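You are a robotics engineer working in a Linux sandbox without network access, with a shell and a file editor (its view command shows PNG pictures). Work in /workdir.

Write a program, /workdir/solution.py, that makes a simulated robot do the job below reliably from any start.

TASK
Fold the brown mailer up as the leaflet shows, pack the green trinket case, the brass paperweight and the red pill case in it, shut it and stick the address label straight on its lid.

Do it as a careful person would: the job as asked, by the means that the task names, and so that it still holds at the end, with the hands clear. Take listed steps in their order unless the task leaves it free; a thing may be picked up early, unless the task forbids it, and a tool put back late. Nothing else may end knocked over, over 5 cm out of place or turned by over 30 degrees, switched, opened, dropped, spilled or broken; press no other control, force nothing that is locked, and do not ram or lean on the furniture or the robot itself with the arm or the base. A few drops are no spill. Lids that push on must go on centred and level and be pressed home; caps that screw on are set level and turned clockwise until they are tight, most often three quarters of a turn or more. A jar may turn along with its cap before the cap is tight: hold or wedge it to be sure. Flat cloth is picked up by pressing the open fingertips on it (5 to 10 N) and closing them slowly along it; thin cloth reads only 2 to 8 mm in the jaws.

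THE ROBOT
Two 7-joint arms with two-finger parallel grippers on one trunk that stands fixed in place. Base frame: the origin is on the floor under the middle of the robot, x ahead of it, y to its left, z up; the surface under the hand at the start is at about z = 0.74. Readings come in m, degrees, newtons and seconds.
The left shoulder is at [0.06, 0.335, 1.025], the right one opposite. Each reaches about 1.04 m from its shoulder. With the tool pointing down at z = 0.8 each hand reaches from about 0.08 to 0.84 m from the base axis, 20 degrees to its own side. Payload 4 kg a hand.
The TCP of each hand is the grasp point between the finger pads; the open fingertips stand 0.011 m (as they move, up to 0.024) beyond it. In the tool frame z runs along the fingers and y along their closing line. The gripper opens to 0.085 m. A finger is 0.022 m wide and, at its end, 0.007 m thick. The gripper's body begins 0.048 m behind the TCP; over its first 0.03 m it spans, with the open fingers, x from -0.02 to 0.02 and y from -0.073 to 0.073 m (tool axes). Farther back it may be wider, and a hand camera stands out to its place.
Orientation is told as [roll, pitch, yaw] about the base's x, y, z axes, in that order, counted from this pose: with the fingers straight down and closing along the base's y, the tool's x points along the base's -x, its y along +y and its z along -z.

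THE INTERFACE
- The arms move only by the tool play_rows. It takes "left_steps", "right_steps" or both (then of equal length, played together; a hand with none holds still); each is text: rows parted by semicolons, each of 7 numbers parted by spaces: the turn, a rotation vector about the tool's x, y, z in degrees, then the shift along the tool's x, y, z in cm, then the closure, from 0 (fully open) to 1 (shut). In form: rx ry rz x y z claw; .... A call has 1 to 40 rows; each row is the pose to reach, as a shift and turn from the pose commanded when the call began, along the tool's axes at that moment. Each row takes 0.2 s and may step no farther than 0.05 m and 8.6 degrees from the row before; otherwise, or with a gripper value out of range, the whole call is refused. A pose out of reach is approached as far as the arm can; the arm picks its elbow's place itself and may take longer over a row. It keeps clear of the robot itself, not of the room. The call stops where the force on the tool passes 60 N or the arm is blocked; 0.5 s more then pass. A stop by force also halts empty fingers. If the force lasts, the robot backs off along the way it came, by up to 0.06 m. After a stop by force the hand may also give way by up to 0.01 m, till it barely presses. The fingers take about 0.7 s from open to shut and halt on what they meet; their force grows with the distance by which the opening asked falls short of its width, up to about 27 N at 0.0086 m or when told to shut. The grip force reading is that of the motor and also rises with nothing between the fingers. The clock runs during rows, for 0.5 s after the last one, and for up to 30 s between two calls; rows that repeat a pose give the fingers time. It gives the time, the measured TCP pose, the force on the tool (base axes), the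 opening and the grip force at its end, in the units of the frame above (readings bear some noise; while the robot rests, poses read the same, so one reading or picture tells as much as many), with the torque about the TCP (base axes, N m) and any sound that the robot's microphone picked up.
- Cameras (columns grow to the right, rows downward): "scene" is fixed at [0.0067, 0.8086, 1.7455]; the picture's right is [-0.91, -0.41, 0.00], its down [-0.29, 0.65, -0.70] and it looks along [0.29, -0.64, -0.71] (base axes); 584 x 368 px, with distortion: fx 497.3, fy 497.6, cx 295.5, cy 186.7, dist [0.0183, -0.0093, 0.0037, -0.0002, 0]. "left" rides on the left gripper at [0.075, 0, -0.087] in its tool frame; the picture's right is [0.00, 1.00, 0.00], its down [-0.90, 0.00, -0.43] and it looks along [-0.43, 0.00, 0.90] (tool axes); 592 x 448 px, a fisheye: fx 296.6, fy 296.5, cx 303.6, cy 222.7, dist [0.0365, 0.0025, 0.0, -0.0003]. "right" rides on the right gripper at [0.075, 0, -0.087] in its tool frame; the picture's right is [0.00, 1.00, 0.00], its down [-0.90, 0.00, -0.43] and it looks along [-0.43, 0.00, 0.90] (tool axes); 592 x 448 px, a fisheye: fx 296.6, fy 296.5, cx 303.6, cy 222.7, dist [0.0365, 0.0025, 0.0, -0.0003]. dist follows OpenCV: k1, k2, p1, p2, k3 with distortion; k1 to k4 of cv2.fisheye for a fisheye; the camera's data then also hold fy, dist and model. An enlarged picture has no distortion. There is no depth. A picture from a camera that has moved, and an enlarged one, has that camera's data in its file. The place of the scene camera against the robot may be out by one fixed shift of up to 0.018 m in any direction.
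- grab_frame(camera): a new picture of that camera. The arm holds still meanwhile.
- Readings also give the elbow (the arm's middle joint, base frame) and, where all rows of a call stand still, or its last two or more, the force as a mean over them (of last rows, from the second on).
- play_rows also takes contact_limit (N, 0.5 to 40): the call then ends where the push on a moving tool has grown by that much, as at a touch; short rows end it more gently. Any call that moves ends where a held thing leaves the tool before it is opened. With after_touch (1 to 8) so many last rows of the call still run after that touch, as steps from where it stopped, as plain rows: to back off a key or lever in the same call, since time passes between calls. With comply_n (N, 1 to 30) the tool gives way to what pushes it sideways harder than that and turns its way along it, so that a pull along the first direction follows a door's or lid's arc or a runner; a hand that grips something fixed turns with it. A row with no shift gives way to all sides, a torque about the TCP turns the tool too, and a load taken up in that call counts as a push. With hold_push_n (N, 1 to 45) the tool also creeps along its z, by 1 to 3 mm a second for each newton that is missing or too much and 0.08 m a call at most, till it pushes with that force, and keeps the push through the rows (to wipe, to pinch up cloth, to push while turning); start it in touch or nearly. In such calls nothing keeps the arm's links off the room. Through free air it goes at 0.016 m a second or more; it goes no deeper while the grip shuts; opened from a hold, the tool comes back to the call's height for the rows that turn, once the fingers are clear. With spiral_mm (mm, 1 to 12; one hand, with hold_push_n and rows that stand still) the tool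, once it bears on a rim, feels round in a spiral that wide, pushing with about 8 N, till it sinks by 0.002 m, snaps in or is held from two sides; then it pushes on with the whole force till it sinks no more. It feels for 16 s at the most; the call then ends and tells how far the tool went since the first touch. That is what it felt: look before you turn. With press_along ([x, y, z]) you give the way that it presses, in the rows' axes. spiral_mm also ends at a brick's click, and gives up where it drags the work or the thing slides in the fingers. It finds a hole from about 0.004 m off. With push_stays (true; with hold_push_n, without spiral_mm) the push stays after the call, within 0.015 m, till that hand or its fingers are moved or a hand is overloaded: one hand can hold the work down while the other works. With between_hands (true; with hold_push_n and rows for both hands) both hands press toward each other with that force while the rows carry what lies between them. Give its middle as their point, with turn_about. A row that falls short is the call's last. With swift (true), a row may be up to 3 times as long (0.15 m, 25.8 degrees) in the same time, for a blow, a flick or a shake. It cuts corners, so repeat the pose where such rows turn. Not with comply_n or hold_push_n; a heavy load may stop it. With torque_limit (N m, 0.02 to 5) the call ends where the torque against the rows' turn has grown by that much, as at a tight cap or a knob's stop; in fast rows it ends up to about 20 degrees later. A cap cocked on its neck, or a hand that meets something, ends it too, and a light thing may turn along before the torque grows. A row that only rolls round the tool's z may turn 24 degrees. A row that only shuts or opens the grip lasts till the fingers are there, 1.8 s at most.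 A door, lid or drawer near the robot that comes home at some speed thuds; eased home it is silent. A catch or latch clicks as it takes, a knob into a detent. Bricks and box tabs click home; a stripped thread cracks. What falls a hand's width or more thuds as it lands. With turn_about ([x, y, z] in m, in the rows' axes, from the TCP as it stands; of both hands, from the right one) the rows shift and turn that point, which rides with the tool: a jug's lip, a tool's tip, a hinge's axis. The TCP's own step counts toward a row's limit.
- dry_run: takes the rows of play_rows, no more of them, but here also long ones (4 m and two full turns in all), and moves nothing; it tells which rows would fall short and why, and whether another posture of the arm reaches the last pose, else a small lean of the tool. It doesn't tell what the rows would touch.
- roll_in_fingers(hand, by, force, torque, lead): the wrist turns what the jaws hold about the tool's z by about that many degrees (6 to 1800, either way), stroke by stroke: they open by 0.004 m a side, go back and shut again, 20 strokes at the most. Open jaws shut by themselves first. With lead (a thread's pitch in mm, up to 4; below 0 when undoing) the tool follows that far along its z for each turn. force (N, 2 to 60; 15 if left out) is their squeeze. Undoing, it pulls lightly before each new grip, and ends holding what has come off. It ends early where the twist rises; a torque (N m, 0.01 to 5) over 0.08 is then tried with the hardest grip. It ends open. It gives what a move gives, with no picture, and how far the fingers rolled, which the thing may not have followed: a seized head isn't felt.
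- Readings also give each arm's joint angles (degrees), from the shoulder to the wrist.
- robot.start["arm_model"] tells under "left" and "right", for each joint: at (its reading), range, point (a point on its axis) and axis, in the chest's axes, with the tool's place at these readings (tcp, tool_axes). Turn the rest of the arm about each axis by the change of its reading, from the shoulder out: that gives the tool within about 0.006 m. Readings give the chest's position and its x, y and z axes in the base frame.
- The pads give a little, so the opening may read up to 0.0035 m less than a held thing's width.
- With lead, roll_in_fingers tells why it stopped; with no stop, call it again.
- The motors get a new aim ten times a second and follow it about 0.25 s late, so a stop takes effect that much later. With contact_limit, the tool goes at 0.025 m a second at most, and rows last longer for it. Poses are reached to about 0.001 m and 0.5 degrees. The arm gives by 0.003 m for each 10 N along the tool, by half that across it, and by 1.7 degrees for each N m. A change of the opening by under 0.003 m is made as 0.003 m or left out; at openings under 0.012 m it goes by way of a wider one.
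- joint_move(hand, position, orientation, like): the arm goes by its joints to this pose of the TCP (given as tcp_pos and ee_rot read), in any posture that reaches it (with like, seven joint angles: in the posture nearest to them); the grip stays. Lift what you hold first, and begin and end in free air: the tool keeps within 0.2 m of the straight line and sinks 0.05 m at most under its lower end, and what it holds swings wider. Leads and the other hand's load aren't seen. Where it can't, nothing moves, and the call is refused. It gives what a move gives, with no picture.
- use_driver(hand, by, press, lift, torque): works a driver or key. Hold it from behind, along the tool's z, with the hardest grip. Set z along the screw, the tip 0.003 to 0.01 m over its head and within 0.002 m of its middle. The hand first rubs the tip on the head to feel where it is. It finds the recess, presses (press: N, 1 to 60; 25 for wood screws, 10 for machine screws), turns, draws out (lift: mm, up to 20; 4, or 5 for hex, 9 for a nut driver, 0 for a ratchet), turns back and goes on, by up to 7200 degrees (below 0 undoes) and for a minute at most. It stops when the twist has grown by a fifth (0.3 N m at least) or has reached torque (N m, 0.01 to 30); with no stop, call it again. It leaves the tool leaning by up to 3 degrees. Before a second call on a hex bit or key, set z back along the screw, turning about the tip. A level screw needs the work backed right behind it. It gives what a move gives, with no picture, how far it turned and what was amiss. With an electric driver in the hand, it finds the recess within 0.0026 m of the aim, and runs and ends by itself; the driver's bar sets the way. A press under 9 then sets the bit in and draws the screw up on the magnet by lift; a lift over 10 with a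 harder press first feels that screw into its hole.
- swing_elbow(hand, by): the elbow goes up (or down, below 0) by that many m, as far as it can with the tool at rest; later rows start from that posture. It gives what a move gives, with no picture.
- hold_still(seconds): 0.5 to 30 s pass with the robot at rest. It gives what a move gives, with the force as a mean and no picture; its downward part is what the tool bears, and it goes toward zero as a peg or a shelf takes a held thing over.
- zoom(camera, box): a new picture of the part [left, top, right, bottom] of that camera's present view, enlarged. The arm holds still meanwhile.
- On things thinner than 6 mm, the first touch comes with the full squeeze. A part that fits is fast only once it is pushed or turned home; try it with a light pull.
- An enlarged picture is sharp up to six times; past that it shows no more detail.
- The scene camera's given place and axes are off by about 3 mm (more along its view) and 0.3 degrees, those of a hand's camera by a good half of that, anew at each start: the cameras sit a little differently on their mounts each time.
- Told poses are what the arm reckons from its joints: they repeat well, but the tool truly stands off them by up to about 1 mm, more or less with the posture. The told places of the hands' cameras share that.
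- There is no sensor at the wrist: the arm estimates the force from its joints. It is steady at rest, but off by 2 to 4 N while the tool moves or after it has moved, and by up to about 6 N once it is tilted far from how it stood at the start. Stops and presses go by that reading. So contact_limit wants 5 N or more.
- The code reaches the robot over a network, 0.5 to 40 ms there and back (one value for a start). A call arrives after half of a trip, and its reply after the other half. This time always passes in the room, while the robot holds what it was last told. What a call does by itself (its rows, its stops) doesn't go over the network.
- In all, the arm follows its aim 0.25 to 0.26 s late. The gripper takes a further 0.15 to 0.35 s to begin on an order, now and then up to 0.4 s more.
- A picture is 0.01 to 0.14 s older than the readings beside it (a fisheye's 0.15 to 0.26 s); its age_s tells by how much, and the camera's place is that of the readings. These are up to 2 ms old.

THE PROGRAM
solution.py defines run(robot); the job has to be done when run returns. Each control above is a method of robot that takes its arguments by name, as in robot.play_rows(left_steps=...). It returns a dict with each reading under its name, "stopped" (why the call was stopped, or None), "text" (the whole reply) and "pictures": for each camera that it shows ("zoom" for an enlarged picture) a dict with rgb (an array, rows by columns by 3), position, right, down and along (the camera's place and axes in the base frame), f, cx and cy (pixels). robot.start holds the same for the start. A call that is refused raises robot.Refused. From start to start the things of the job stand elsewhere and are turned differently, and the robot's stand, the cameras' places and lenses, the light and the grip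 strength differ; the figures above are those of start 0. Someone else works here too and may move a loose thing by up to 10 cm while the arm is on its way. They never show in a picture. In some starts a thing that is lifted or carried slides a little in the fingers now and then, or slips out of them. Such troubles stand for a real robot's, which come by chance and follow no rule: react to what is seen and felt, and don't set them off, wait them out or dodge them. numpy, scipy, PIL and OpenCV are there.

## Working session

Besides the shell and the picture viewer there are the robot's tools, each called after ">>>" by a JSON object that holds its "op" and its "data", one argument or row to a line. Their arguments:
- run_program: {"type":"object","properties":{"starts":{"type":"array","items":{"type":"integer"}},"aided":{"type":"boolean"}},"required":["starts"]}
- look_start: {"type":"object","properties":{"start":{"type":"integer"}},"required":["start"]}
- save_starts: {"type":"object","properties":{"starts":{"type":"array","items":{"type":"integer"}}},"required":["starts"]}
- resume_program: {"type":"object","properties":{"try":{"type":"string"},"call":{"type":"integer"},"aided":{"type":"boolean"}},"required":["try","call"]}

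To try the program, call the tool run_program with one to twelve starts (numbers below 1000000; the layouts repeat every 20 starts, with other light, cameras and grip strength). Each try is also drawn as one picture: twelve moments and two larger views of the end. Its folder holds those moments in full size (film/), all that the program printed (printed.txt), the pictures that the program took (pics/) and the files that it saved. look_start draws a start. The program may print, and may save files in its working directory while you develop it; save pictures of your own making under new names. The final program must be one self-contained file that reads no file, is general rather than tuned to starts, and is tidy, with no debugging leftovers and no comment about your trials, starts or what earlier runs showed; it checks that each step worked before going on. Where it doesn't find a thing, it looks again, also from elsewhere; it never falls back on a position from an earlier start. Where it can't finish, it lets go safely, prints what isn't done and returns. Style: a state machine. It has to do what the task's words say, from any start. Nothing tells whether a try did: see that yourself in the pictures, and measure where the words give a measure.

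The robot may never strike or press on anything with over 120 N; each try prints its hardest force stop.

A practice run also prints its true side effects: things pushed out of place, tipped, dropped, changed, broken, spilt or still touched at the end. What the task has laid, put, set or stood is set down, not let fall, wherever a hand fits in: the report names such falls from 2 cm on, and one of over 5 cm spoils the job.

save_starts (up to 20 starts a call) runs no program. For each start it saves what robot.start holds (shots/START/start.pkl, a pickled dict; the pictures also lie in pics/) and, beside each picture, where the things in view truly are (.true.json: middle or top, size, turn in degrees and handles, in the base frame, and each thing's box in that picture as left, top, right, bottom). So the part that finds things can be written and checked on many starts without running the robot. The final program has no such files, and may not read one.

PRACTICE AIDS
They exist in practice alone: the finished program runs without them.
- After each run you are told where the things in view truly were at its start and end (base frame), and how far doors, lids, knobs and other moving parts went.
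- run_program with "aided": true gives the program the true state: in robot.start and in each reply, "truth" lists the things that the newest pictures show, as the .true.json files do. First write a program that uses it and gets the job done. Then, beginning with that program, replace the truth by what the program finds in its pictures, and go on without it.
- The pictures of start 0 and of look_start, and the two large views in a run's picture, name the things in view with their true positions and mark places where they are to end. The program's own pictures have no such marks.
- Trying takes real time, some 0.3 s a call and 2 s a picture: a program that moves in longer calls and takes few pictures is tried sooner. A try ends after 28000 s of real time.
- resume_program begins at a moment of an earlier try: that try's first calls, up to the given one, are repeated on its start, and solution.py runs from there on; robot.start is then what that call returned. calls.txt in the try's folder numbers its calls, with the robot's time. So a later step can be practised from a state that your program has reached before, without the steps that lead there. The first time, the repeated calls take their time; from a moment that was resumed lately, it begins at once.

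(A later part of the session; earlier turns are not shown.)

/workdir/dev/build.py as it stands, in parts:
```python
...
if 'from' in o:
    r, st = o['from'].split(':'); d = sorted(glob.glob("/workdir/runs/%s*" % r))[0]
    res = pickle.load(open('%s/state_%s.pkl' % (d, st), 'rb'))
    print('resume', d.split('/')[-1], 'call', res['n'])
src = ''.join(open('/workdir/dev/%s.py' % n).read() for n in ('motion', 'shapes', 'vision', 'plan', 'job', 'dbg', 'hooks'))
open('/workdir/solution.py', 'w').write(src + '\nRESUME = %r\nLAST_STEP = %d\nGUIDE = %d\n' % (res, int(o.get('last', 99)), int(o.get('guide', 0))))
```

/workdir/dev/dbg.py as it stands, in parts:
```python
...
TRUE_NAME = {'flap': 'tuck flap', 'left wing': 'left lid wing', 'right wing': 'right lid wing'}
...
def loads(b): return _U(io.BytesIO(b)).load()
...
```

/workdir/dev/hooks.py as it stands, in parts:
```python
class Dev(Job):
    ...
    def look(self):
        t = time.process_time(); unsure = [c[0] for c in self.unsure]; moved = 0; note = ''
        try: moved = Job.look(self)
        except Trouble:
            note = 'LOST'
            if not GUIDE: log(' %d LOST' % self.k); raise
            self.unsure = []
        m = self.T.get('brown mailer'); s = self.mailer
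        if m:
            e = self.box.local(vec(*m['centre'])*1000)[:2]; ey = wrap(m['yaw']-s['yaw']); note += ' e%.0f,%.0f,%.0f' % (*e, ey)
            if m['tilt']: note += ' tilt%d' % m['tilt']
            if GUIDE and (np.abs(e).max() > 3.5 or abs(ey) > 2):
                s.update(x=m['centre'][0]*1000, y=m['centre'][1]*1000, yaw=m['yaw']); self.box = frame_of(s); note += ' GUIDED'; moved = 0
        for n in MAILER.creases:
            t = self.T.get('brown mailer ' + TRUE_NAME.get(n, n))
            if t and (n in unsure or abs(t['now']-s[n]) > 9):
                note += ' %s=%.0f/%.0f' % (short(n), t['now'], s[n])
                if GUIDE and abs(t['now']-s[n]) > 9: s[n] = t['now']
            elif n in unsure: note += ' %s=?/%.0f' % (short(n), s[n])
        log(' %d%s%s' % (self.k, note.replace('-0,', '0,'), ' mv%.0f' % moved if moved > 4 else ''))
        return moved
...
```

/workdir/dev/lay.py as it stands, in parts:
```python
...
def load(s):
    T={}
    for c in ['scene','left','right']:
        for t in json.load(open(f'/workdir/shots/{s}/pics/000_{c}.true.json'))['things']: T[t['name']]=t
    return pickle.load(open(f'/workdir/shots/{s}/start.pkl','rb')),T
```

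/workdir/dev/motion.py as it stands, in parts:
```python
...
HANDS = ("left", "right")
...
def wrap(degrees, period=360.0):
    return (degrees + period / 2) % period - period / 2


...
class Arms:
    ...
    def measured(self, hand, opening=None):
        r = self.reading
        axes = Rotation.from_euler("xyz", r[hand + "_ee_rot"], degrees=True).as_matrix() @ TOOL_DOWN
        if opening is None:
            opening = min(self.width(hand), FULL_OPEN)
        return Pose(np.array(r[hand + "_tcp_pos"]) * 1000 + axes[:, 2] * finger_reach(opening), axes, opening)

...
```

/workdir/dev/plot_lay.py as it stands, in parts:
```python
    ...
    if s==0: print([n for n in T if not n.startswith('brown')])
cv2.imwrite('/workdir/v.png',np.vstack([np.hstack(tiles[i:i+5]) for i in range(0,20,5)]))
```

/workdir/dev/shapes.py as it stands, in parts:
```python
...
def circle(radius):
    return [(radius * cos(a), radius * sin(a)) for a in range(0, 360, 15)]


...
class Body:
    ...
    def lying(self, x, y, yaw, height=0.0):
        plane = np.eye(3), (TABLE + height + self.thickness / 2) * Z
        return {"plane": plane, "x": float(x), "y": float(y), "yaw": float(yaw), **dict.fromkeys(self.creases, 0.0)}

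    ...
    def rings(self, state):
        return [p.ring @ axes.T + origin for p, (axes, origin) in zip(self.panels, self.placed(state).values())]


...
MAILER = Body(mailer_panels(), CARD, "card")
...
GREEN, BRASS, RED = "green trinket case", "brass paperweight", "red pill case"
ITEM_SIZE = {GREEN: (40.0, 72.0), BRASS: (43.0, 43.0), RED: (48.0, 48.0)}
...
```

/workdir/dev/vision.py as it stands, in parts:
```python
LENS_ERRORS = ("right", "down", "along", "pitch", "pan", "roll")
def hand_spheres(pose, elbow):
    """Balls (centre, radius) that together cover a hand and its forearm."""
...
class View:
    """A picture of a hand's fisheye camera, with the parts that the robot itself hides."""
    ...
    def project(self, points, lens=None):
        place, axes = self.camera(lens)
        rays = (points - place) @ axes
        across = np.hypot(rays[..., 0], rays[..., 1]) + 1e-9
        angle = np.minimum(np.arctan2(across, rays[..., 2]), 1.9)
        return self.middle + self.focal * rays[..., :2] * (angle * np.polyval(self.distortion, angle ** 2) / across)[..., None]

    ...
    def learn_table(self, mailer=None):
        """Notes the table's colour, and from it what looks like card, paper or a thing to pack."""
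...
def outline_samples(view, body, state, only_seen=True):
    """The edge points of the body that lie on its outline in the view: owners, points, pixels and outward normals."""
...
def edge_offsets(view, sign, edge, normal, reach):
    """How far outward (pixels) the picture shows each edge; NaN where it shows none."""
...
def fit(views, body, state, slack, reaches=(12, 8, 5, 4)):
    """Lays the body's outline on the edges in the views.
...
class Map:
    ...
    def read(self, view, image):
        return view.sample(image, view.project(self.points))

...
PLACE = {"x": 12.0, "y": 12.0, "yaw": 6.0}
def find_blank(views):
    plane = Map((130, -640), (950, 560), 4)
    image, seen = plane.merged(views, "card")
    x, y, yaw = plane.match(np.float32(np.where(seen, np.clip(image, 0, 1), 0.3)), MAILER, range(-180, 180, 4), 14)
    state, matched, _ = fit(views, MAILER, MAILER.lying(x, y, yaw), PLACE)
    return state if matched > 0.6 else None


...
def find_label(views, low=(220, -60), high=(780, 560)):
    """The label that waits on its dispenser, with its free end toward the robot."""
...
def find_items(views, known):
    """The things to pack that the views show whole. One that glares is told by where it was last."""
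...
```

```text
truly, at the end (base frame, m): brown mailer middle [0.498, -0.06, 0.741], turned -53.0 degrees; green trinket case middle [0.715, -0.242, 0.748], turned 90.0 degrees; brown mailer inside top [0.501, -0.058, 0.743], turned -53.0 degrees; brass paperweight middle [0.496, -0.298, 0.748], turned -66.0 degrees; red pill case middle [0.388, -0.33, 0.749], turned 95.0 degrees; address label middle [0.611, 0.217, 0.815], turned -60.0 degrees; brown mailer left lid wing middle [0.567, 0.132, 0.741], turned to 0.0 degrees (shut 90.0, open 0.0); brown mailer right inner wall middle [0.615, -0.218, 0.741], turned to 0.0 degrees (shut 90.0, open 0.0); brown mailer right wall top middle [0.596, -0.193, 0.741], turned to 0.0 degrees (shut 90.0, open 0.0); brown mailer right outer wall middle [0.576, -0.167, 0.741], turned to -0.0 degrees (shut 90.0, open 0.0); brown mailer right front ear middle [0.504, -0.211, 0.741], turned to -0.0 degrees (shut 90.0, open 0.0); brown mailer lid middle [0.634, 0.041, 0.741], turned to -0.0 degrees (shut 90.0, open 0.0); label dispenser middle [0.675, 0.255, 0.782], turned -60.0 degrees; brown mailer left back ear middle [0.491, 0.09, 0.741], turned to 0.0 degrees (shut 90.0, open 0.0); brown mailer tuck flap middle [0.698, 0.089, 0.741], turned to -0.0 degrees (shut 90.0, open 0.0); brown mailer back wall middle [0.566, -0.009, 0.741], turned to -0.0 degrees (shut 90.0, open 0.0)
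truly, parts that move: brown mailer left back ear turns from 90 (shut) to 0 (open) degrees: 0 at the start, 0 to 0 on the way, 0 at the end; brown mailer left outer wall turns from 90 (shut) to 0 (open) degrees: -0 at the start, -0 to -0 on the way, -0 at the end; brown mailer left wall top turns from 90 (shut) to 0 (open) degrees: 0 at the start, 0 to 0 on the way, 0 at the end; brown mailer left inner wall turns from 90 (shut) to 0 (open) degrees: 0 at the start, 0 to 0 on the way, 0 at the end; brown mailer right front ear turns from 90 (shut) to 0 (open) degrees: -0 at the start, -0 to -0 on the way, -0 at the end; brown mailer left lid wing turns from 90 (shut) to 0 (open) degrees: 0 at the start, 0 to 0 on the way, 0 at the end; brown mailer left front ear turns from 90 (shut) to 0 (open) degrees: -0 at the start, -0 to -0 on the way, -0 at the end; brown mailer back wall turns from 90 (shut) to 0 (open) degrees: -0 at the start, -0 to -0 on the way, -0 at the end

start 8: the program ran to its end; ended at 21 s after 13 calls; force stops 0; side effects: none; picture: runs/031_start8/film.png
truly, at the start (base frame, m): brown mailer middle [0.413, 0.182, 0.741], turned -90.0 degrees; green trinket case middle [0.634, -0.057, 0.748], turned 89.0 degrees; brown mailer inside top [0.417, 0.182, 0.743], turned -90.0 degrees; brass paperweight middle [0.473, -0.144, 0.748], turned -174.0 degrees; red pill case middle [0.368, -0.26, 0.749], turned -77.0 degrees; address label middle [0.483, 0.411, 0.815], turned -97.0 degrees; brown mailer right inner wall middle [0.415, -0.015, 0.741], turned to 0.0 degrees (shut 90.0, open 0.0); brown mailer right back ear middle [0.499, 0.057, 0.741], turned to 0.0 degrees (shut 90.0, open 0.0); brown mailer right wall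 top middle [0.415, 0.017, 0.741], turned to 0.0 degrees (shut 90.0, open 0.0); brown mailer right lid wing middle [0.585, 0.07, 0.741], turned to 0.0 degrees (shut 90.0, open 0.0); brown mailer right outer wall middle [0.414, 0.049, 0.741], turned to -0.0 degrees (shut 90.0, open 0.0); label dispenser middle [0.557, 0.401, 0.782], turned -97.0 degrees; brown mailer left outer wall middle [0.412, 0.314, 0.741], turned to -0.0 degrees (shut 90.0, open 0.0); brown mailer left wall top middle [0.412, 0.347, 0.741], turned to 0.0 degrees (shut 90.0, open 0.0); brown mailer left inner wall middle [0.412, 0.378, 0.741], turned to 0.0 degrees (shut 90.0, open 0.0); brown mailer left back ear middle [0.497, 0.307, 0.741], turned to 0.0 degrees (shut 90.0, open 0.0)
truly, at the end (base frame, m): brown mailer middle [0.413, 0.182, 0.741], turned -90.0 degrees; green trinket case middle [0.634, -0.057, 0.748], turned 89.0 degrees; brown mailer inside top [0.417, 0.182, 0.743], turned -90.0 degrees; brass paperweight middle [0.473, -0.144, 0.748], turned -174.0 degrees; red pill case middle [0.368, -0.26, 0.749], turned -77.0 degrees; address label middle [0.483, 0.411, 0.815], turned -97.0 degrees; label dispenser middle [0.557, 0.401, 0.782], turned -97.0 degrees; brown mailer left back ear middle [0.497, 0.307, 0.741], turned to 0.0 degrees (shut 90.0, open 0.0); brown mailer right back ear middle [0.499, 0.057, 0.741], turned to 0.0 degrees (shut 90.0, open 0.0); brown mailer right inner wall middle [0.415, -0.015, 0.741], turned to 0.0 degrees (shut 90.0, open 0.0); brown mailer right wall top middle [0.415, 0.017, 0.741], turned to 0.0 degrees (shut 90.0, open 0.0); brown mailer left inner wall middle [0.412, 0.378, 0.741], turned to 0.0 degrees (shut 90.0, open 0.0); brown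 mailer left wall top middle [0.412, 0.347, 0.741], turned to 0.0 degrees (shut 90.0, open 0.0); brown mailer right outer wall middle [0.414, 0.049, 0.741], turned to -0.0 degrees (shut 90.0, open 0.0); brown mailer left outer wall middle [0.412, 0.314, 0.741], turned to -0.0 degrees (shut 90.0, open 0.0); brown mailer left lid wing middle [0.583, 0.296, 0.741], turned to 0.0 degrees (shut 90.0, open 0.0)
truly, parts that move: brown mailer right inner wall turns from 90 (shut) to 0 (open) degrees: 0 at the start, 0 to 0 on the way, 0 at the end; brown mailer right back ear turns from 90 (shut) to 0 (open) degrees: 0 at the start, 0 to 0 on the way, 0 at the end; brown mailer right wall top turns from 90 (shut) to 0 (open) degrees: 0 at the start, 0 to 0 on the way, 0 at the end; brown mailer right lid wing turns from 90 (shut) to 0 (open) degrees: 0 at the start, 0 to 0 on the way, 0 at the end; brown mailer right outer wall turns from 90 (shut) to 0 (open) degrees: -0 at the start, -0 to -0 on the way, -0 at the end; brown mailer left outer wall turns from 90 (shut) to 0 (open) degrees: -0 at the start, -0 to -0 on the way, -0 at the end; brown mailer left wall top turns from 90 (shut) to 0 (open) degrees: 0 at the start, 0 to 0 on the way, 0 at the end; brown mailer left inner wall turns from 90 (shut) to 0 (open) degrees: 0 at the start, 0 to 0 on the way, 0 at the end

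start 9: the program ran to its end; ended at 28 s after 13 calls; force stops 0; side effects: none; picture: runs/031_start9/film.png
truly, at the start (base frame, m): brown mailer middle [0.556, 0.016, 0.741], turned -83.0 degrees; green trinket case middle [0.613, -0.249, 0.748], turned 177.0 degrees; brown mailer inside top [0.56, 0.016, 0.743], turned -83.0 degrees; brass paperweight middle [0.493, -0.382, 0.748], turned 173.0 degrees; red pill case middle [0.401, -0.332, 0.749], turned -101.0 degrees; address label middle [0.634, 0.314, 0.815], turned -105.0 degrees; brown mailer left outer wall middle [0.539, 0.147, 0.741], turned to -0.0 degrees (shut 90.0, open 0.0); brown mailer left wall top middle [0.535, 0.179, 0.741], turned to 0.0 degrees (shut 90.0, open 0.0); brown mailer left front ear middle [0.457, 0.129, 0.741], turned to -0.0 degrees (shut 90.0, open 0.0); brown mailer left back ear middle [0.624, 0.15, 0.741], turned to 0.0 degrees (shut 90.0, open 0.0); brown mailer left inner wall middle [0.531, 0.211, 0.741], turned to 0.0 degrees (shut 90.0, open 0.0); brown mailer front wall middle [0.472, 0.005, 0.741], turned to 0.0 degrees (shut 90.0, open 0.0); brown mailer back wall middle [0.641, 0.026, 0.741], turned to -0.0 degrees (shut 90.0, open 0.0); brown mailer left lid wing middle [0.711, 0.15, 0.741], turned to 0.0 degrees (shut 90.0, open 0.0); brown mailer lid middle [0.724, 0.037, 0.741], turned to -0.0 degrees (shut 90.0, open 0.0); label dispenser middle [0.706, 0.295, 0.782], turned -105.0 degrees
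truly, at the end (base frame, m): brown mailer middle [0.556, 0.016, 0.741], turned -83.0 degrees; green trinket case middle [0.613, -0.249, 0.748], turned 177.0 degrees; brown mailer inside top [0.56, 0.016, 0.743], turned -83.0 degrees; brass paperweight middle [0.493, -0.382, 0.748], turned 173.0 degrees; red pill case middle [0.401, -0.332, 0.749], turned -101.0 degrees; address label middle [0.634, 0.314, 0.815], turned -105.0 degrees; brown mailer right inner wall middle [0.581, -0.18, 0.741], turned to 0.0 degrees (shut 90.0, open 0.0); brown mailer right wall top middle [0.577, -0.148, 0.741], turned to 0.0 degrees (shut 90.0, open 0.0); brown mailer left back ear middle [0.624, 0.15, 0.741], turned to 0.0 degrees (shut 90.0, open 0.0); label dispenser middle [0.706, 0.295, 0.782], turned -105.0 degrees; brown mailer right outer wall middle [0.573, -0.116, 0.741], turned to -0.0 degrees (shut 90.0, open 0.0); brown mailer left wall top middle [0.535, 0.179, 0.741], turned to 0.0 degrees (shut 90.0, open 0.0); brown mailer left inner wall middle [0.531, 0.211, 0.741], turned to 0.0 degrees (shut 90.0, open 0.0); brown mailer right back ear middle [0.655, -0.098, 0.741], turned to 0.0 degrees (shut 90.0, open 0.0); brown mailer left outer wall middle [0.539, 0.147, 0.741], turned to -0.0 degrees (shut 90.0, open 0.0); brown mailer left lid wing middle [0.711, 0.15, 0.741], turned to 0.0 degrees (shut 90.0, open 0.0)
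truly, parts that move: brown mailer left outer wall turns from 90 (shut) to 0 (open) degrees: -0 at the start, -0 to -0 on the way, -0 at the end; brown mailer left wall top turns from 90 (shut) to 0 (open) degrees: 0 at the start, 0 to 0 on the way, 0 at the end; brown mailer left front ear turns from 90 (shut) to 0 (open) degrees: -0 at the start, -0 to -0 on the way, -0 at the end; brown mailer left back ear turns from 90 (shut) to 0 (open) degrees: 0 at the start, 0 to 0 on the way, 0 at the end; brown mailer left inner wall turns from 90 (shut) to 0 (open) degrees: 0 at the start, 0 to 0 on the way, 0 at the end; brown mailer front wall turns from 90 (shut) to 0 (open) degrees: 0 at the start, 0 to 0 on the way, 0 at the end; brown mailer back wall turns from 90 (shut) to 0 (open) degrees: -0 at the start, -0 to -0 on the way, -0 at the end; brown mailer left lid wing turns from 90 (shut) to 0 (open) degrees: 0 at the start, 0 to 0 on the way, 0 at the end

start 10: the program ran to its end; ended at 29 s after 13 calls; force stops 0; side effects: none; picture: runs/031_start10/film.png
truly, at the start (base frame, m): brown mailer middle [0.538, -0.006, 0.741], turned -101.0 degrees; green trinket case middle [0.665, -0.27, 0.748], turned -66.0 degrees; brown mailer inside top [0.542, -0.007, 0.743], turned -101.0 degrees; brass paperweight middle [0.525, -0.457, 0.748], turned -92.0 degrees; red pill case middle [0.476, -0.336, 0.749], turned -20.0 degrees; address label middle [0.642, 0.188, 0.815], turned -64.0 degrees; brown mailer right inner wall middle [0.501, -0.199, 0.741], turned to 0.0 degrees (shut 90.0, open 0.0); brown mailer right wall top middle [0.507, -0.168, 0.741], turned to 0.0 degrees (shut 90.0, open 0.0); brown mailer front wall middle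 [0.455, 0.01, 0.741], turned to 0.0 degrees (shut 90.0, open 0.0); brown mailer right outer wall middle [0.513, -0.136, 0.741], turned to -0.0 degrees (shut 90.0, open 0.0); brown mailer left front ear middle [0.479, 0.132, 0.741], turned to -0.0 degrees (shut 90.0, open 0.0); brown mailer right back ear middle [0.597, -0.145, 0.741], turned to 0.0 degrees (shut 90.0, open 0.0); brown mailer right front ear middle [0.432, -0.113, 0.741], turned to -0.0 degrees (shut 90.0, open 0.0); brown mailer left outer wall middle [0.564, 0.124, 0.741], turned to -0.0 degrees (shut 90.0, open 0.0); brown mailer right lid wing middle [0.684, -0.15, 0.741], turned to 0.0 degrees (shut 90.0, open 0.0); brown mailer left wall top middle [0.57, 0.156, 0.741], turned to 0.0 degrees (shut 90.0, open 0.0)
truly, at the end (base frame, m): brown mailer middle [0.538, -0.006, 0.741], turned -101.0 degrees; green trinket case middle [0.665, -0.27, 0.748], turned -66.0 degrees; brown mailer inside top [0.542, -0.007, 0.743], turned -101.0 degrees; brass paperweight middle [0.525, -0.457, 0.748], turned -92.0 degrees; red pill case middle [0.476, -0.336, 0.749], turned -20.0 degrees; address label middle [0.642, 0.188, 0.815], turned -64.0 degrees; label dispenser middle [0.709, 0.221, 0.782], turned -64.0 degrees; brown mailer left inner wall middle [0.576, 0.187, 0.741], turned to 0.0 degrees (shut 90.0, open 0.0); brown mailer left wall top middle [0.57, 0.156, 0.741], turned to 0.0 degrees (shut 90.0, open 0.0); brown mailer right back ear middle [0.597, -0.145, 0.741], turned to 0.0 degrees (shut 90.0, open 0.0); brown mailer left outer wall middle [0.564, 0.124, 0.741], turned to -0.0 degrees (shut 90.0, open 0.0); brown mailer left back ear middle [0.645, 0.1, 0.741], turned to 0.0 degrees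 (shut 90.0, open 0.0); brown mailer right lid wing middle [0.684, -0.15, 0.741], turned to 0.0 degrees (shut 90.0, open 0.0); brown mailer right wall top middle [0.507, -0.168, 0.741], turned to 0.0 degrees (shut 90.0, open 0.0); brown mailer right inner wall middle [0.501, -0.199, 0.741], turned to 0.0 degrees (shut 90.0, open 0.0); brown mailer right outer wall middle [0.513, -0.136, 0.741], turned to -0.0 degrees (shut 90.0, open 0.0)
truly, parts that move: brown mailer right inner wall turns from 90 (shut) to 0 (open) degrees: 0 at the start, 0 to 0 on the way, 0 at the end; brown mailer right wall top turns from 90 (shut) to 0 (open) degrees: 0 at the start, 0 to 0 on the way, 0 at the end; brown mailer front wall turns from 90 (shut) to 0 (open) degrees: 0 at the start, 0 to 0 on the way, 0 at the end; brown mailer right outer wall turns from 90 (shut) to 0 (open) degrees: -0 at the start, -0 to -0 on the way, -0 at the end; brown mailer left front ear turns from 90 (shut) to 0 (open) degrees: -0 at the start, -0 to -0 on the way, -0 at the end; brown mailer right back ear turns from 90 (shut) to 0 (open) degrees: 0 at the start, 0 to 0 on the way, 0 at the end; brown mailer right front ear turns from 90 (shut) to 0 (open) degrees: -0 at the start, -0 to -0 on the way, -0 at the end; brown mailer left outer wall turns from 90 (shut) to 0 (open) degrees: -0 at the start, -0 to -0 on the way, -0 at the end

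start 11: the program ran to its end; ended at 36 s after 25 calls; force stops 0; side effects: none; picture: runs/031_start11/film.png
truly, at the start (base frame, m): brown mailer middle [0.536, -0.157, 0.741], turned -85.0 degrees; green trinket case middle [0.54, -0.479, 0.748], turned -130.0 degrees; brown mailer inside top [0.54, -0.157, 0.743], turned -85.0 degrees; brass paperweight middle [0.651, -0.48, 0.748], turned -11.0 degrees; red pill case middle [0.409, -0.388, 0.749], turned -131.0 degrees; address label middle [0.652, 0.113, 0.815], turned -88.0 degrees; brown mailer left outer wall middle [0.526, -0.025, 0.741], turned to -0.0 degrees (shut 90.0, open 0.0); brown mailer left wall top middle [0.523, 0.007, 0.741], turned to 0.0 degrees (shut 90.0, open 0.0); brown mailer left back ear middle [0.61, -0.026, 0.741], turned to 0.0 degrees (shut 90.0, open 0.0); brown mailer left inner wall middle [0.52, 0.039, 0.741], turned to 0.0 degrees (shut 90.0, open 0.0); brown mailer left front ear middle [0.442, -0.039, 0.741], turned to -0.0 degrees (shut 90.0, open 0.0); brown mailer back wall middle [0.622, -0.15, 0.741], turned to -0.0 degrees (shut 90.0, open 0.0); brown mailer right inner wall middle [0.552, -0.353, 0.741], turned to 0.0 degrees (shut 90.0, open 0.0); brown mailer left lid wing middle [0.697, -0.03, 0.741], turned to 0.0 degrees (shut 90.0, open 0.0); brown mailer front wall middle [0.451, -0.164, 0.741], turned to 0.0 degrees (shut 90.0, open 0.0); brown mailer right front ear middle [0.462, -0.288, 0.741], turned to -0.0 degrees (shut 90.0, open 0.0)
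truly, at the end (base frame, m): brown mailer middle [0.536, -0.157, 0.741], turned -85.0 degrees; green trinket case middle [0.54, -0.479, 0.748], turned -130.0 degrees; brown mailer inside top [0.54, -0.157, 0.743], turned -85.0 degrees; brass paperweight middle [0.651, -0.48, 0.748], turned -11.0 degrees; red pill case middle [0.409, -0.388, 0.749], turned -131.0 degrees; address label middle [0.652, 0.113, 0.815], turned -88.0 degrees; brown mailer right outer wall middle [0.547, -0.289, 0.741], turned to -0.0 degrees (shut 90.0, open 0.0); brown mailer right wall top middle [0.55, -0.321, 0.741], turned to 0.0 degrees (shut 90.0, open 0.0); brown mailer right front ear middle [0.462, -0.288, 0.741], turned to -0.0 degrees (shut 90.0, open 0.0); brown mailer right inner wall middle [0.552, -0.353, 0.741], turned to 0.0 degrees (shut 90.0, open 0.0); brown mailer right back ear middle [0.63, -0.275, 0.741], turned to 0.0 degrees (shut 90.0, open 0.0); brown mailer front wall middle [0.451, -0.164, 0.741], turned to 0.0 degrees (shut 90.0, open 0.0); label dispenser middle [0.726, 0.116, 0.782], turned -88.0 degrees; brown mailer back wall middle [0.622, -0.15, 0.741], turned to -0.0 degrees (shut 90.0, open 0.0); brown mailer left inner wall middle [0.52, 0.039, 0.741], turned to 0.0 degrees (shut 90.0, open 0.0); brown mailer right lid wing middle [0.715, -0.256, 0.741], turned to 0.0 degrees (shut 90.0, open 0.0)
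truly, parts that move: brown mailer left outer wall turns from 90 (shut) to 0 (open) degrees: -0 at the start, -0 to -0 on the way, -0 at the end; brown mailer left wall top turns from 90 (shut) to 0 (open) degrees: 0 at the start, 0 to 0 on the way, 0 at the end; brown mailer left back ear turns from 90 (shut) to 0 (open) degrees: 0 at the start, 0 to 0 on the way, 0 at the end; brown mailer left inner wall turns from 90 (shut) to 0 (open) degrees: 0 at the start, 0 to 0 on the way, 0 at the end; brown mailer left front ear turns from 90 (shut) to 0 (open) degrees: -0 at the start, -0 to -0 on the way, -0 at the end; brown mailer back wall turns from 90 (shut) to 0 (open) degrees: -0 at the start, -0 to -0 on the way, -0 at the end; brown mailer right inner wall turns from 90 (shut) to 0 (open) degrees: 0 at the start, 0 to 0 on the way, 0 at the end; brown mailer left lid wing turns from 90 (shut) to 0 (open) degrees: 0 at the start, 0 to 0 on the way, 0 at the end

start 12: the program ran to its end; ended at 37 s after 34 calls; force stops 0; side effects: none; picture: runs/031_start12/film.png
truly, at the start (base frame, m): brown mailer middle [0.473, -0.004, 0.741], turned -103.0 degrees; green trinket case middle [0.748, -0.225, 0.748], turned 125.0 degrees; brown mailer inside top [0.477, -0.005, 0.743], turned -103.0 degrees; brass paperweight middle [0.552, -0.42, 0.748], turned 144.0 degrees; red pill case middle [0.379, -0.263, 0.749], turned 3.0 degrees; address label middle [0.642, 0.205, 0.815], turned -120.0 degrees; brown mailer left wall top middle [0.511, 0.157, 0.741], turned to 0.0 degrees (shut 90.0, open 0.0); brown mailer left inner wall middle [0.518, 0.187, 0.741], turned to 0.0 degrees (shut 90.0, open 0.0); brown mailer right inner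 wall middle [0.428, -0.195, 0.741], turned to 0.0 degrees (shut 90.0, open 0.0); brown mailer left outer wall middle [0.503, 0.125, 0.741], turned to -0.0 degrees (shut 90.0, open 0.0); brown mailer right wall top middle [0.435, -0.164, 0.741], turned to 0.0 degrees (shut 90.0, open 0.0); brown mailer left back ear middle [0.583, 0.098, 0.741], turned to 0.0 degrees (shut 90.0, open 0.0); brown mailer left front ear middle [0.42, 0.137, 0.741], turned to -0.0 degrees (shut 90.0, open 0.0); brown mailer right back ear middle [0.526, -0.145, 0.741], turned to 0.0 degrees (shut 90.0, open 0.0); brown mailer right outer wall middle [0.442, -0.133, 0.741], turned to -0.0 degrees (shut 90.0, open 0.0); label dispenser middle [0.707, 0.168, 0.782], turned -120.0 degrees
truly, at the end (base frame, m): brown mailer middle [0.473, -0.004, 0.741], turned -103.0 degrees; green trinket case middle [0.748, -0.225, 0.748], turned 125.0 degrees; brown mailer inside top [0.477, -0.005, 0.743], turned -103.0 degrees; brass paperweight middle [0.552, -0.42, 0.748], turned 144.0 degrees; red pill case middle [0.379, -0.263, 0.749], turned 3.0 degrees; address label middle [0.642, 0.205, 0.815], turned -120.0 degrees; brown mailer left inner wall middle [0.518, 0.187, 0.741], turned to 0.0 degrees (shut 90.0, open 0.0); brown mailer left wall top middle [0.511, 0.157, 0.741], turned to 0.0 degrees (shut 90.0, open 0.0); brown mailer right back ear middle [0.526, -0.145, 0.741], turned to 0.0 degrees (shut 90.0, open 0.0); brown mailer right lid wing middle [0.613, -0.153, 0.741], turned to 0.0 degrees (shut 90.0, open 0.0); label dispenser middle [0.707, 0.168, 0.782], turned -120.0 degrees; brown mailer left outer wall middle [0.503, 0.125, 0.741], turned to -0.0 degrees (shut 90.0, open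 0.0); brown mailer left back ear middle [0.583, 0.098, 0.741], turned to 0.0 degrees (shut 90.0, open 0.0); brown mailer right wall top middle [0.435, -0.164, 0.741], turned to 0.0 degrees (shut 90.0, open 0.0); brown mailer right outer wall middle [0.442, -0.133, 0.741], turned to -0.0 degrees (shut 90.0, open 0.0); brown mailer right inner wall middle [0.428, -0.195, 0.741], turned to 0.0 degrees (shut 90.0, open 0.0)
truly, parts that move: brown mailer left wall top turns from 90 (shut) to 0 (open) degrees: 0 at the start, 0 to 0 on the way, 0 at the end; brown mailer left inner wall turns from 90 (shut) to 0 (open) degrees: 0 at the start, 0 to 0 on the way, 0 at the end; brown mailer right inner wall turns from 90 (shut) to 0 (open) degrees: 0 at the start, 0 to 0 on the way, 0 at the end; brown mailer left outer wall turns from 90 (shut) to 0 (open) degrees: -0 at the start, -0 to -0 on the way, -0 at the end; brown mailer right wall top turns from 90 (shut) to 0 (open) degrees: 0 at the start, 0 to 0 on the way, 0 at the end; brown mailer left back ear turns from 90 (shut) to 0 (open) degrees: 0 at the start, 0 to 0 on the way, 0 at the end; brown mailer left front ear turns from 90 (shut) to 0 (open) degrees: -0 at the start, -0 to -0 on the way, -0 at the end; brown mailer right back ear turns from 90 (shut) to 0 (open) degrees: 0 at the start, 0 to 0 on the way, 0 at the end

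start 13: the program ran to its end; ended at 36 s after 34 calls; force stops 0; side effects: none; picture: runs/031_start13/film.png
truly, at the start (base frame, m): brown mailer middle [0.565, 0.031, 0.741], turned -83.0 degrees; green trinket case middle [0.709, -0.298, 0.748], turned -13.0 degrees; brown mailer inside top [0.569, 0.032, 0.743], turned -83.0 degrees; brass paperweight middle [0.616, -0.246, 0.748], turned 73.0 degrees; red pill case middle [0.436, -0.376, 0.749], turned 5.0 degrees; address label middle [0.605, 0.348, 0.815], turned -113.0 degrees; brown mailer right inner wall middle [0.588, -0.164, 0.741], turned to 0.0 degrees (shut 90.0, open 0.0); brown mailer right front ear middle [0.496, -0.102, 0.741], turned to -0.0 degrees (shut 90.0, open 0.0); brown mailer right wall top middle [0.584, -0.132, 0.741], turned to 0.0 degrees (shut 90.0, open 0.0); brown mailer right outer wall middle [0.58, -0.1, 0.741], turned to -0.0 degrees (shut 90.0, open 0.0); brown mailer left wall top middle [0.546, 0.195, 0.741], turned to 0.0 degrees (shut 90.0, open 0.0); brown mailer left inner wall middle [0.543, 0.227, 0.741], turned to 0.0 degrees (shut 90.0, open 0.0); brown mailer left outer wall middle [0.55, 0.163, 0.741], turned to -0.0 degrees (shut 90.0, open 0.0); brown mailer left front ear middle [0.467, 0.146, 0.741], turned to -0.0 degrees (shut 90.0, open 0.0); brown mailer left back ear middle [0.634, 0.165, 0.741], turned to 0.0 degrees (shut 90.0, open 0.0); label dispenser middle [0.674, 0.319, 0.782], turned -113.0 degrees
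truly, at the end (base frame, m): brown mailer middle [0.565, 0.031, 0.741], turned -83.0 degrees; green trinket case middle [0.709, -0.298, 0.748], turned -13.0 degrees; brown mailer inside top [0.569, 0.032, 0.743], turned -83.0 degrees; brass paperweight middle [0.616, -0.246, 0.748], turned 73.0 degrees; red pill case middle [0.436, -0.376, 0.749], turned 5.0 degrees; address label middle [0.605, 0.348, 0.815], turned -113.0 degrees; brown mailer right inner wall middle [0.588, -0.164, 0.741], turned to 0.0 degrees (shut 90.0, open 0.0); brown mailer right wall top middle [0.584, -0.132, 0.741], turned to 0.0 degrees (shut 90.0, open 0.0); label dispenser middle [0.674, 0.319, 0.782], turned -113.0 degrees; brown mailer left back ear middle [0.634, 0.165, 0.741], turned to 0.0 degrees (shut 90.0, open 0.0); brown mailer right outer wall middle [0.58, -0.1, 0.741], turned to -0.0 degrees (shut 90.0, open 0.0); brown mailer left wall top middle [0.546, 0.195, 0.741], turned to 0.0 degrees (shut 90.0, open 0.0); brown mailer left inner wall middle [0.543, 0.227, 0.741], turned to 0.0 degrees (shut 90.0, open 0.0); brown mailer left outer wall middle [0.55, 0.163, 0.741], turned to -0.0 degrees (shut 90.0, open 0.0); brown mailer right back ear middle [0.663, -0.083, 0.741], turned to 0.0 degrees (shut 90.0, open 0.0); brown mailer left lid wing middle [0.721, 0.164, 0.741], turned to 0.0 degrees (shut 90.0, open 0.0)
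truly, parts that move: brown mailer right inner wall turns from 90 (shut) to 0 (open) degrees: 0 at the start, 0 to 0 on the way, 0 at the end; brown mailer right front ear turns from 90 (shut) to 0 (open) degrees: -0 at the start, -0 to -0 on the way, -0 at the end; brown mailer right wall top turns from 90 (shut) to 0 (open) degrees: 0 at the start, 0 to 0 on the way, 0 at the end; brown mailer right outer wall turns from 90 (shut) to 0 (open) degrees: -0 at the start, -0 to -0 on the way, -0 at the end; brown mailer left wall top turns from 90 (shut) to 0 (open) degrees: 0 at the start, 0 to 0 on the way, 0 at the end; brown mailer left inner wall turns from 90 (shut) to 0 (open) degrees: 0 at the start, 0 to 0 on the way, 0 at the end; brown mailer left outer wall turns from 90 (shut) to 0 (open) degrees: -0 at the start, -0 to -0 on the way, -0 at the end; brown mailer left front ear turns from 90 (shut) to 0 (open) degrees: -0 at the start, -0 to -0 on the way, -0 at the end
```

```bash
cd /workdir; dev/L 031; cat runs/031_start2/trace.txt | head
```

```text
== 031_start0
0survey #0 t0: TROUBLE the mailer and the label are not both in sight
0survey #19 t22: TROUBLE the mailer and the label are not both in sight
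== 031_start10
0survey #0 t0: lens [-0.3 -2.2  0.8 -0.2  0.1  0.1  1.1 -1.  -0.8 -0.3  0.1 -0.2] edge 379.5 leaf 9999.0 items 3
== 031_start11
0survey #0 t0: TROUBLE the flat mailer is not in sight
0survey #14 t28: TROUBLE the flat mailer is not in sight
== 031_start12
0survey #0 t0: TROUBLE the mailer and the label are not both in sight
0survey #19 t21: TROUBLE the mailer and the label are not both in sight
== 031_start13
0survey #0 t0: TROUBLE the mailer and the label are not both in sight
0survey #19 t22: TROUBLE the mailer and the label are not both in sight
== 031_start2
0survey #0 t0: lens [ 1.4 -0.4  0.7 -0.1  0.1  0.  -0.1  2.4  0.8 -0.1  0.1 -0.2] edge 280.5 leaf 744.0 items 3
== 031_start3
0survey #0 t0: lens [ 1.9 -0.5  0.8 -0.1 -0.  -0.1  2.  -0.3 -0.3 -0.1  0.3  0.1] edge 232.5 leaf 696.0 items 3
== 031_start4
0survey #0 t0: lens [-0.1 -1.  -0.5 -0.1  0.  -0.3  1.6  0.4  0.1 -0.1 -0.   0.1] edge 229.5 leaf 768.0 items 3
== 031_start5
0survey #0 t0: lens [ 2.  -2.   0.3 -0.2  0.1 -0.1  1.3 -0.7 -0.  -0.5 -0.  -0. ] edge 331.5 leaf 824.0 items 2
== 031_start7
0survey #0 t0: lens [ 0.5 -1.9 -2.2 -0.3 -0.2  0.3 -0.3 -0.8  1.1 -0.3  0.1  0.1] edge 331.5 leaf 824.0 items 3
== 031_start8
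0survey #0 t0: lens [-1.4  1.1 -0.5  0.1 -0.1  0.1  0.9  2.7 -0.9  0.1  0.1  0.1] edge 280.5 leaf 744.0 items 3
== 031_start9
0survey #0 t0: lens [ 1.6 -1.  -0.  -0.1 -0.1  0.2  2.7  1.1 -2.6 -0.2 -0.   0.1] edge 331.5 leaf 840.0 items 2
1 play t2 l[ 430  179 1090] F[0 0 0] w85.1 r[ 430 -260 1091] F[-1  0  0] w85.1
2 hold t3 l[ 430  180 1091] F[-1  0  1] w85.1 r[ 430 -260 1091] F[-1  0  0] w85.1
5 play t6 l[525 260 950] F[0 0 1] w85.1 r[ 525 -110  951] F[0 0 0] w85.1
6 hold t8 l[525 260 951] F[0 0 1] w85.1 r[ 525 -110  950] F[-1  0  0] w85.1
9 play t12 l[526 260 951] F[1 0 2] w85.1 r[ 526 -110  951] F[ 0 -2  2] w85.1
10 hold t13 l[525 260 950] F[0 0 2] w85.1 r[ 525 -110  951] F[ 0 -2  2] w85.1
```

```bash
cd /workdir; cat > dev/vt.py <<'E'
"""vision test helpers"""
import sys, time, pickle, glob
sys.path.insert(0,'/workdir/dev')
exec(''.join(open('/workdir/dev/%s.py' % n).read() for n in ('motion','shapes','vision','plan','job','dbg')))
class R: pass
def new_lens(): return {(h,k):0.0 for h in HANDS for k in LENS_ERRORS}
def spheres_of(reading):
    r=R(); r.start=reading; a=Arms(r)
    return [np.concatenate(v) for v in zip(*[hand_spheres(a.measured(h),1000*np.array(reading[h+'_elbow'])) for h in HANDS])]
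def rundir(r): return sorted(glob.glob('/workdir/runs/%s*'%r))[0] if '_' not in r else '/workdir/runs/%s_start%s'%tuple(r.split('_'))
def record(r,k): return loads(pickle.load(open('%s/look_%03d.pkl'%(rundir(r),k),'rb')))
def views_of(L,lens=None):
    sp=spheres_of(L['reading'])
    return [View(h,{**p,'rgb':cv2.imdecode(p['rgb'],1)},sp,L['lens'] if lens is None else lens).learn_table(L['mailer']) for h,p in zip(L['hands'],L['pics'])]
def true_state(L,base=None):
    T=L['T']; s=dict(base or L['mailer'] or MAILER.lying(0,0,0)); m=T.get('brown mailer')
    if m: s.update(x=m['centre'][0]*1000,y=m['centre'][1]*1000,yaw=m['yaw'])
    for n in MAILER.creases:
        t=T.get('brown mailer '+TRUE_NAME.get(n,n))
        if t: s[n]=t['now']
    return s
def draw(view,pairs=(),sign=None,raw=False):
    c=view.colour; g=c[...,2]; im=np.clip(np.exp(np.stack([g-c[...,1],g,g+c[...,0]],-1))-4,0,255)
    if sign: im=np.repeat(np.clip(view.signs[sign]*120+60,0,255)[...,None],3,2)
    im[view.open==0]*=np.array([1,.55,.55]); im=np.ascontiguousarray(im.astype(np.uint8))
    for body,state in pairs:
        if state is None: continue
        if raw:
            for r in body.rings(state): cv2.polylines(im,[np.int32(view.project(r)*16)],True,(255,255,0),1,cv2.LINE_AA,4)
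        o,p,e,n=outline_samples(view,body,state)
        if not len(e): continue
        d=edge_offsets(view,body.sign,e,n,4)
        for q,k in zip(e,d): cv2.circle(im,tuple(np.int32(q*16)),22,(0,255,0) if abs(k)<2 else (0,0,255),-1,cv2.LINE_AA,4)
    return im
def sheet(ims,cols,w=None,out='/workdir/v.png'):
    if w: ims=[cv2.resize(x,(w,x.shape[0]*w//x.shape[1]),interpolation=cv2.INTER_AREA) for x in ims]
    ims=ims+[ims[0]*0]*(-len(ims)%cols)
    cv2.imwrite(out,np.vstack([np.hstack(ims[i:i+cols]) for i in range(0,len(ims),cols)]))
def err(s,t,period=360):
    if s is None: return 'None'
    return '%.0f,%.0f'%(s['x']-1000*t['centre'][0],s['y']-1000*t['centre'][1])+(',%.1f'%wrap(s['yaw']-t['yaw'],period) if period else '')
E
cat > dev/t3.py <<'E'
exec(open('/workdir/dev/vt.py').read())
for s in sys.argv[1:] or '0 2 3 4 5 7 8 9 10 11 12 13'.split():
    r='031_'+s; lens=new_lens(); n=2 if s=='11' else 3
    Ls=[record(r,k) for k in range(1,n+1)]; T={}
    for L in Ls: T.update(L['T'])
    V=[v for L in Ls for v in views_of(L,lens)]
    b=find_blank(V[:2]); out=[s,'first',err(b,T['brown mailer'])]
    if b is None: b=true_state({'T':T,'mailer':None})
    errors = {name: 2.5 if name[1] in LENS_ERRORS[:3] else 0.3 for name in lens}
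    b,m,_=fit([v.learn_table(b) for v in V],MAILER,b,{**PLACE,**errors})
    out+=['cal',err(b,T['brown mailer']),'%.2f'%m,'each']+['%.2f'%fit([v],MAILER,b,{'x':.1},(4,))[1] for v in V]
    out+=['label',err(find_label(V[:2]+V[-2:]),T['address label'])]
    I=find_items(V,{})
    out+=[n[0]+':'+err({'x':I[n].origin[0],'y':I[n].origin[1],'yaw':I[n].yaw},T[n],180 if n==GREEN else 0) if n in I and n in T else n[0]+':-' for n in ITEM_SIZE]
    print(*out)
    if len(sys.argv)>1: sheet([draw(v,[(MAILER,b)]) for v in V],3,480)
E
python3 dev/t3.py
```

```text
0 first 1,-0,-0.2 cal 1,-0,-0.1 0.75 each 0.78 0.73 0.66 0.70 0.79 0.89 label 2,-2,1.0 g:0,-0,0.1 b:2,2 r:1,1
2 first -1,-1,0.5 cal 0,1,0.6 0.95 each 0.97 0.94 0.96 0.92 0.93 0.98 label -0,0,0.8 g:0,0,0.7 b:0,3 r:2,1
3 first -1,-3,-0.8 cal 0,0,-0.6 0.88 each 0.89 0.85 0.86 0.89 0.87 0.92 label -0,0,0.1 g:1,1,1.0 b:-3,1 r:-0,2
4 first -1,0,0.2 cal -1,0,0.5 0.92 each 0.96 0.84 0.90 0.90 0.95 0.95 label -1,-0,-0.1 g:0,1,0.4 b:0,1 r:1,1
5 first -2,-1,-0.5 cal 0,1,-0.2 0.83 each 0.85 0.81 0.81 0.76 0.88 0.90 label -1,1,0.4 g:2,1,0.4 b:- r:-1,2
7 first 1,3,-0.2 cal 0,1,-0.5 0.80 each 0.93 0.69 0.86 0.66 0.81 0.83 label 1,1,-0.0 g:2,-0,0.0 b:0,3 r:4,-1
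8 first -0,1,0.2 cal 1,-1,0.3 0.90 each 0.87 0.94 0.83 0.94 0.94 0.94 label 1,-1,-0.2 g:-1,-0,-0.8 b:-0,2 r:-1,0
9 first -0,-2,0.3 cal 1,-0,0.1 0.85 each 0.87 0.85 0.87 0.79 0.92 0.81 label 1,1,0.9 g:-0,1,0.5 b:0,4 r:-
10 first -0,-3,-0.1 cal 0,-1,0.1 0.84 each 0.85 0.83 0.76 0.83 0.83 0.89 label 0,-0,0.5 g:1,-1,-0.0 b:1,1 r:1,-3
11 first None cal -0,-1,-0.4 0.64 each 0.63 0.62 0.71 0.64 label 0,-1,1.3 g:-1,-3,-0.1 b:-2,0 r:-2,-3
12 first -1,-0,-0.0 cal 0,1,-0.1 0.76 each 0.87 0.66 0.78 0.72 0.77 0.72 label -0,0,0.6 g:-0,1,-0.3 b:0,4 r:0,1
13 first -3,-1,-0.5 cal 1,-0,-0.5 0.76 each 0.76 0.75 0.67 0.80 0.80 0.80 label 2,-0,0.1 g:0,-2,0.0 b:-0,2 r:-0,0
```

```bash
cd /workdir; python3 dev/t3.py 11 >/dev/null; cp v.png v1.png; python3 dev/t3.py 0 > /dev/null; python3 - <<'E'
import cv2,numpy as np
a=cv2.imread('/workdir/v1.png');b=cv2.imread('/workdir/v.png')
cv2.imwrite('/workdir/v.png',np.vstack([a[:363],b[:363]]))
E
```

```text
(no output)
```

View /workdir/v.png

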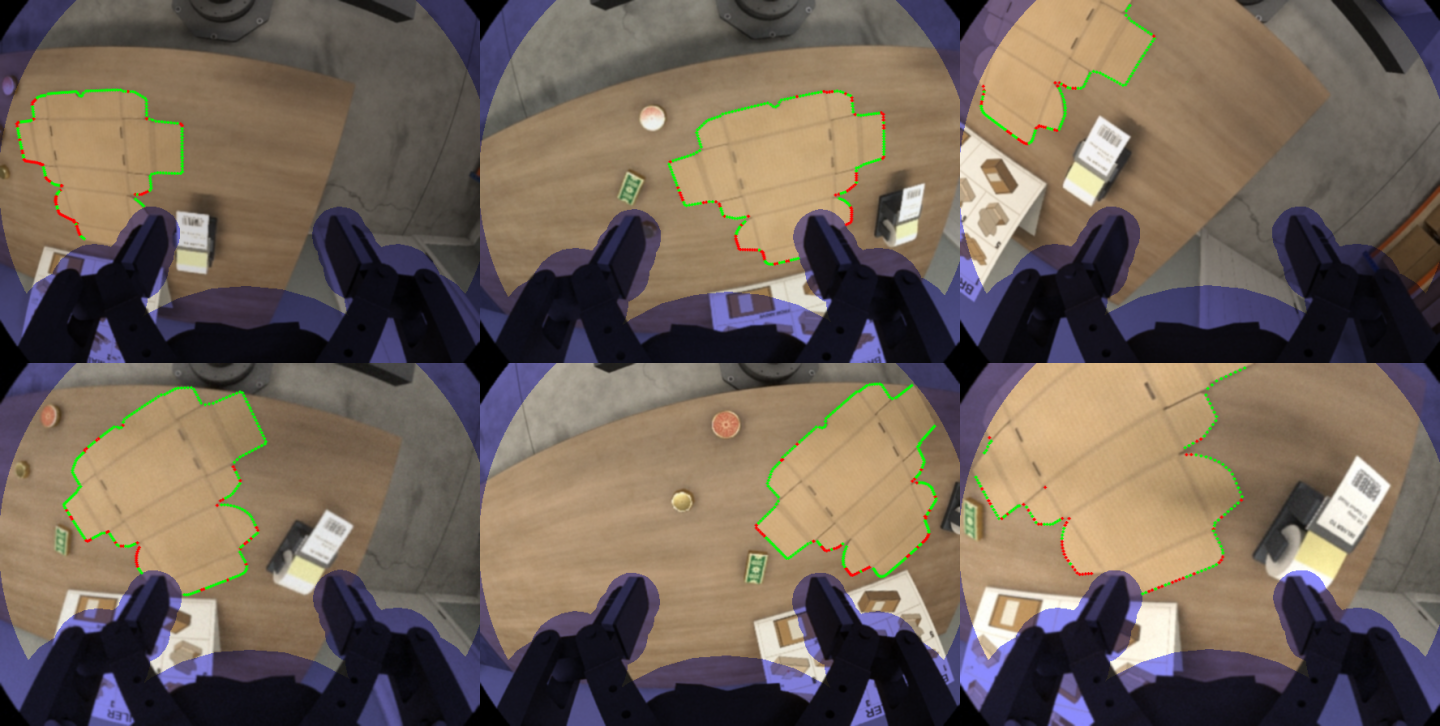

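```bash
cd /workdir; cat > /tmp/a.py <<'E'
exec(open('/workdir/dev/vt.py').read())
ims=[]
for r,k,i in (('031_11',1,1),('031_0',2,0),('031_13',2,1)):
    L=record(r,k); v=views_of(L)[i]
    g=lambda a:np.repeat(np.clip(a,0,255)[...,None],3,2).astype(np.uint8)
    c=v.relative
    ims.append([draw(v,sign='card'),g(128+c[...,2]*300),g(128+c[...,1]*1200),g(128+c[...,0]*1200)])
sheet([x for row in ims for x in row],4,400)
E
python3 /tmp/a.py
```

```text
(no output)
```

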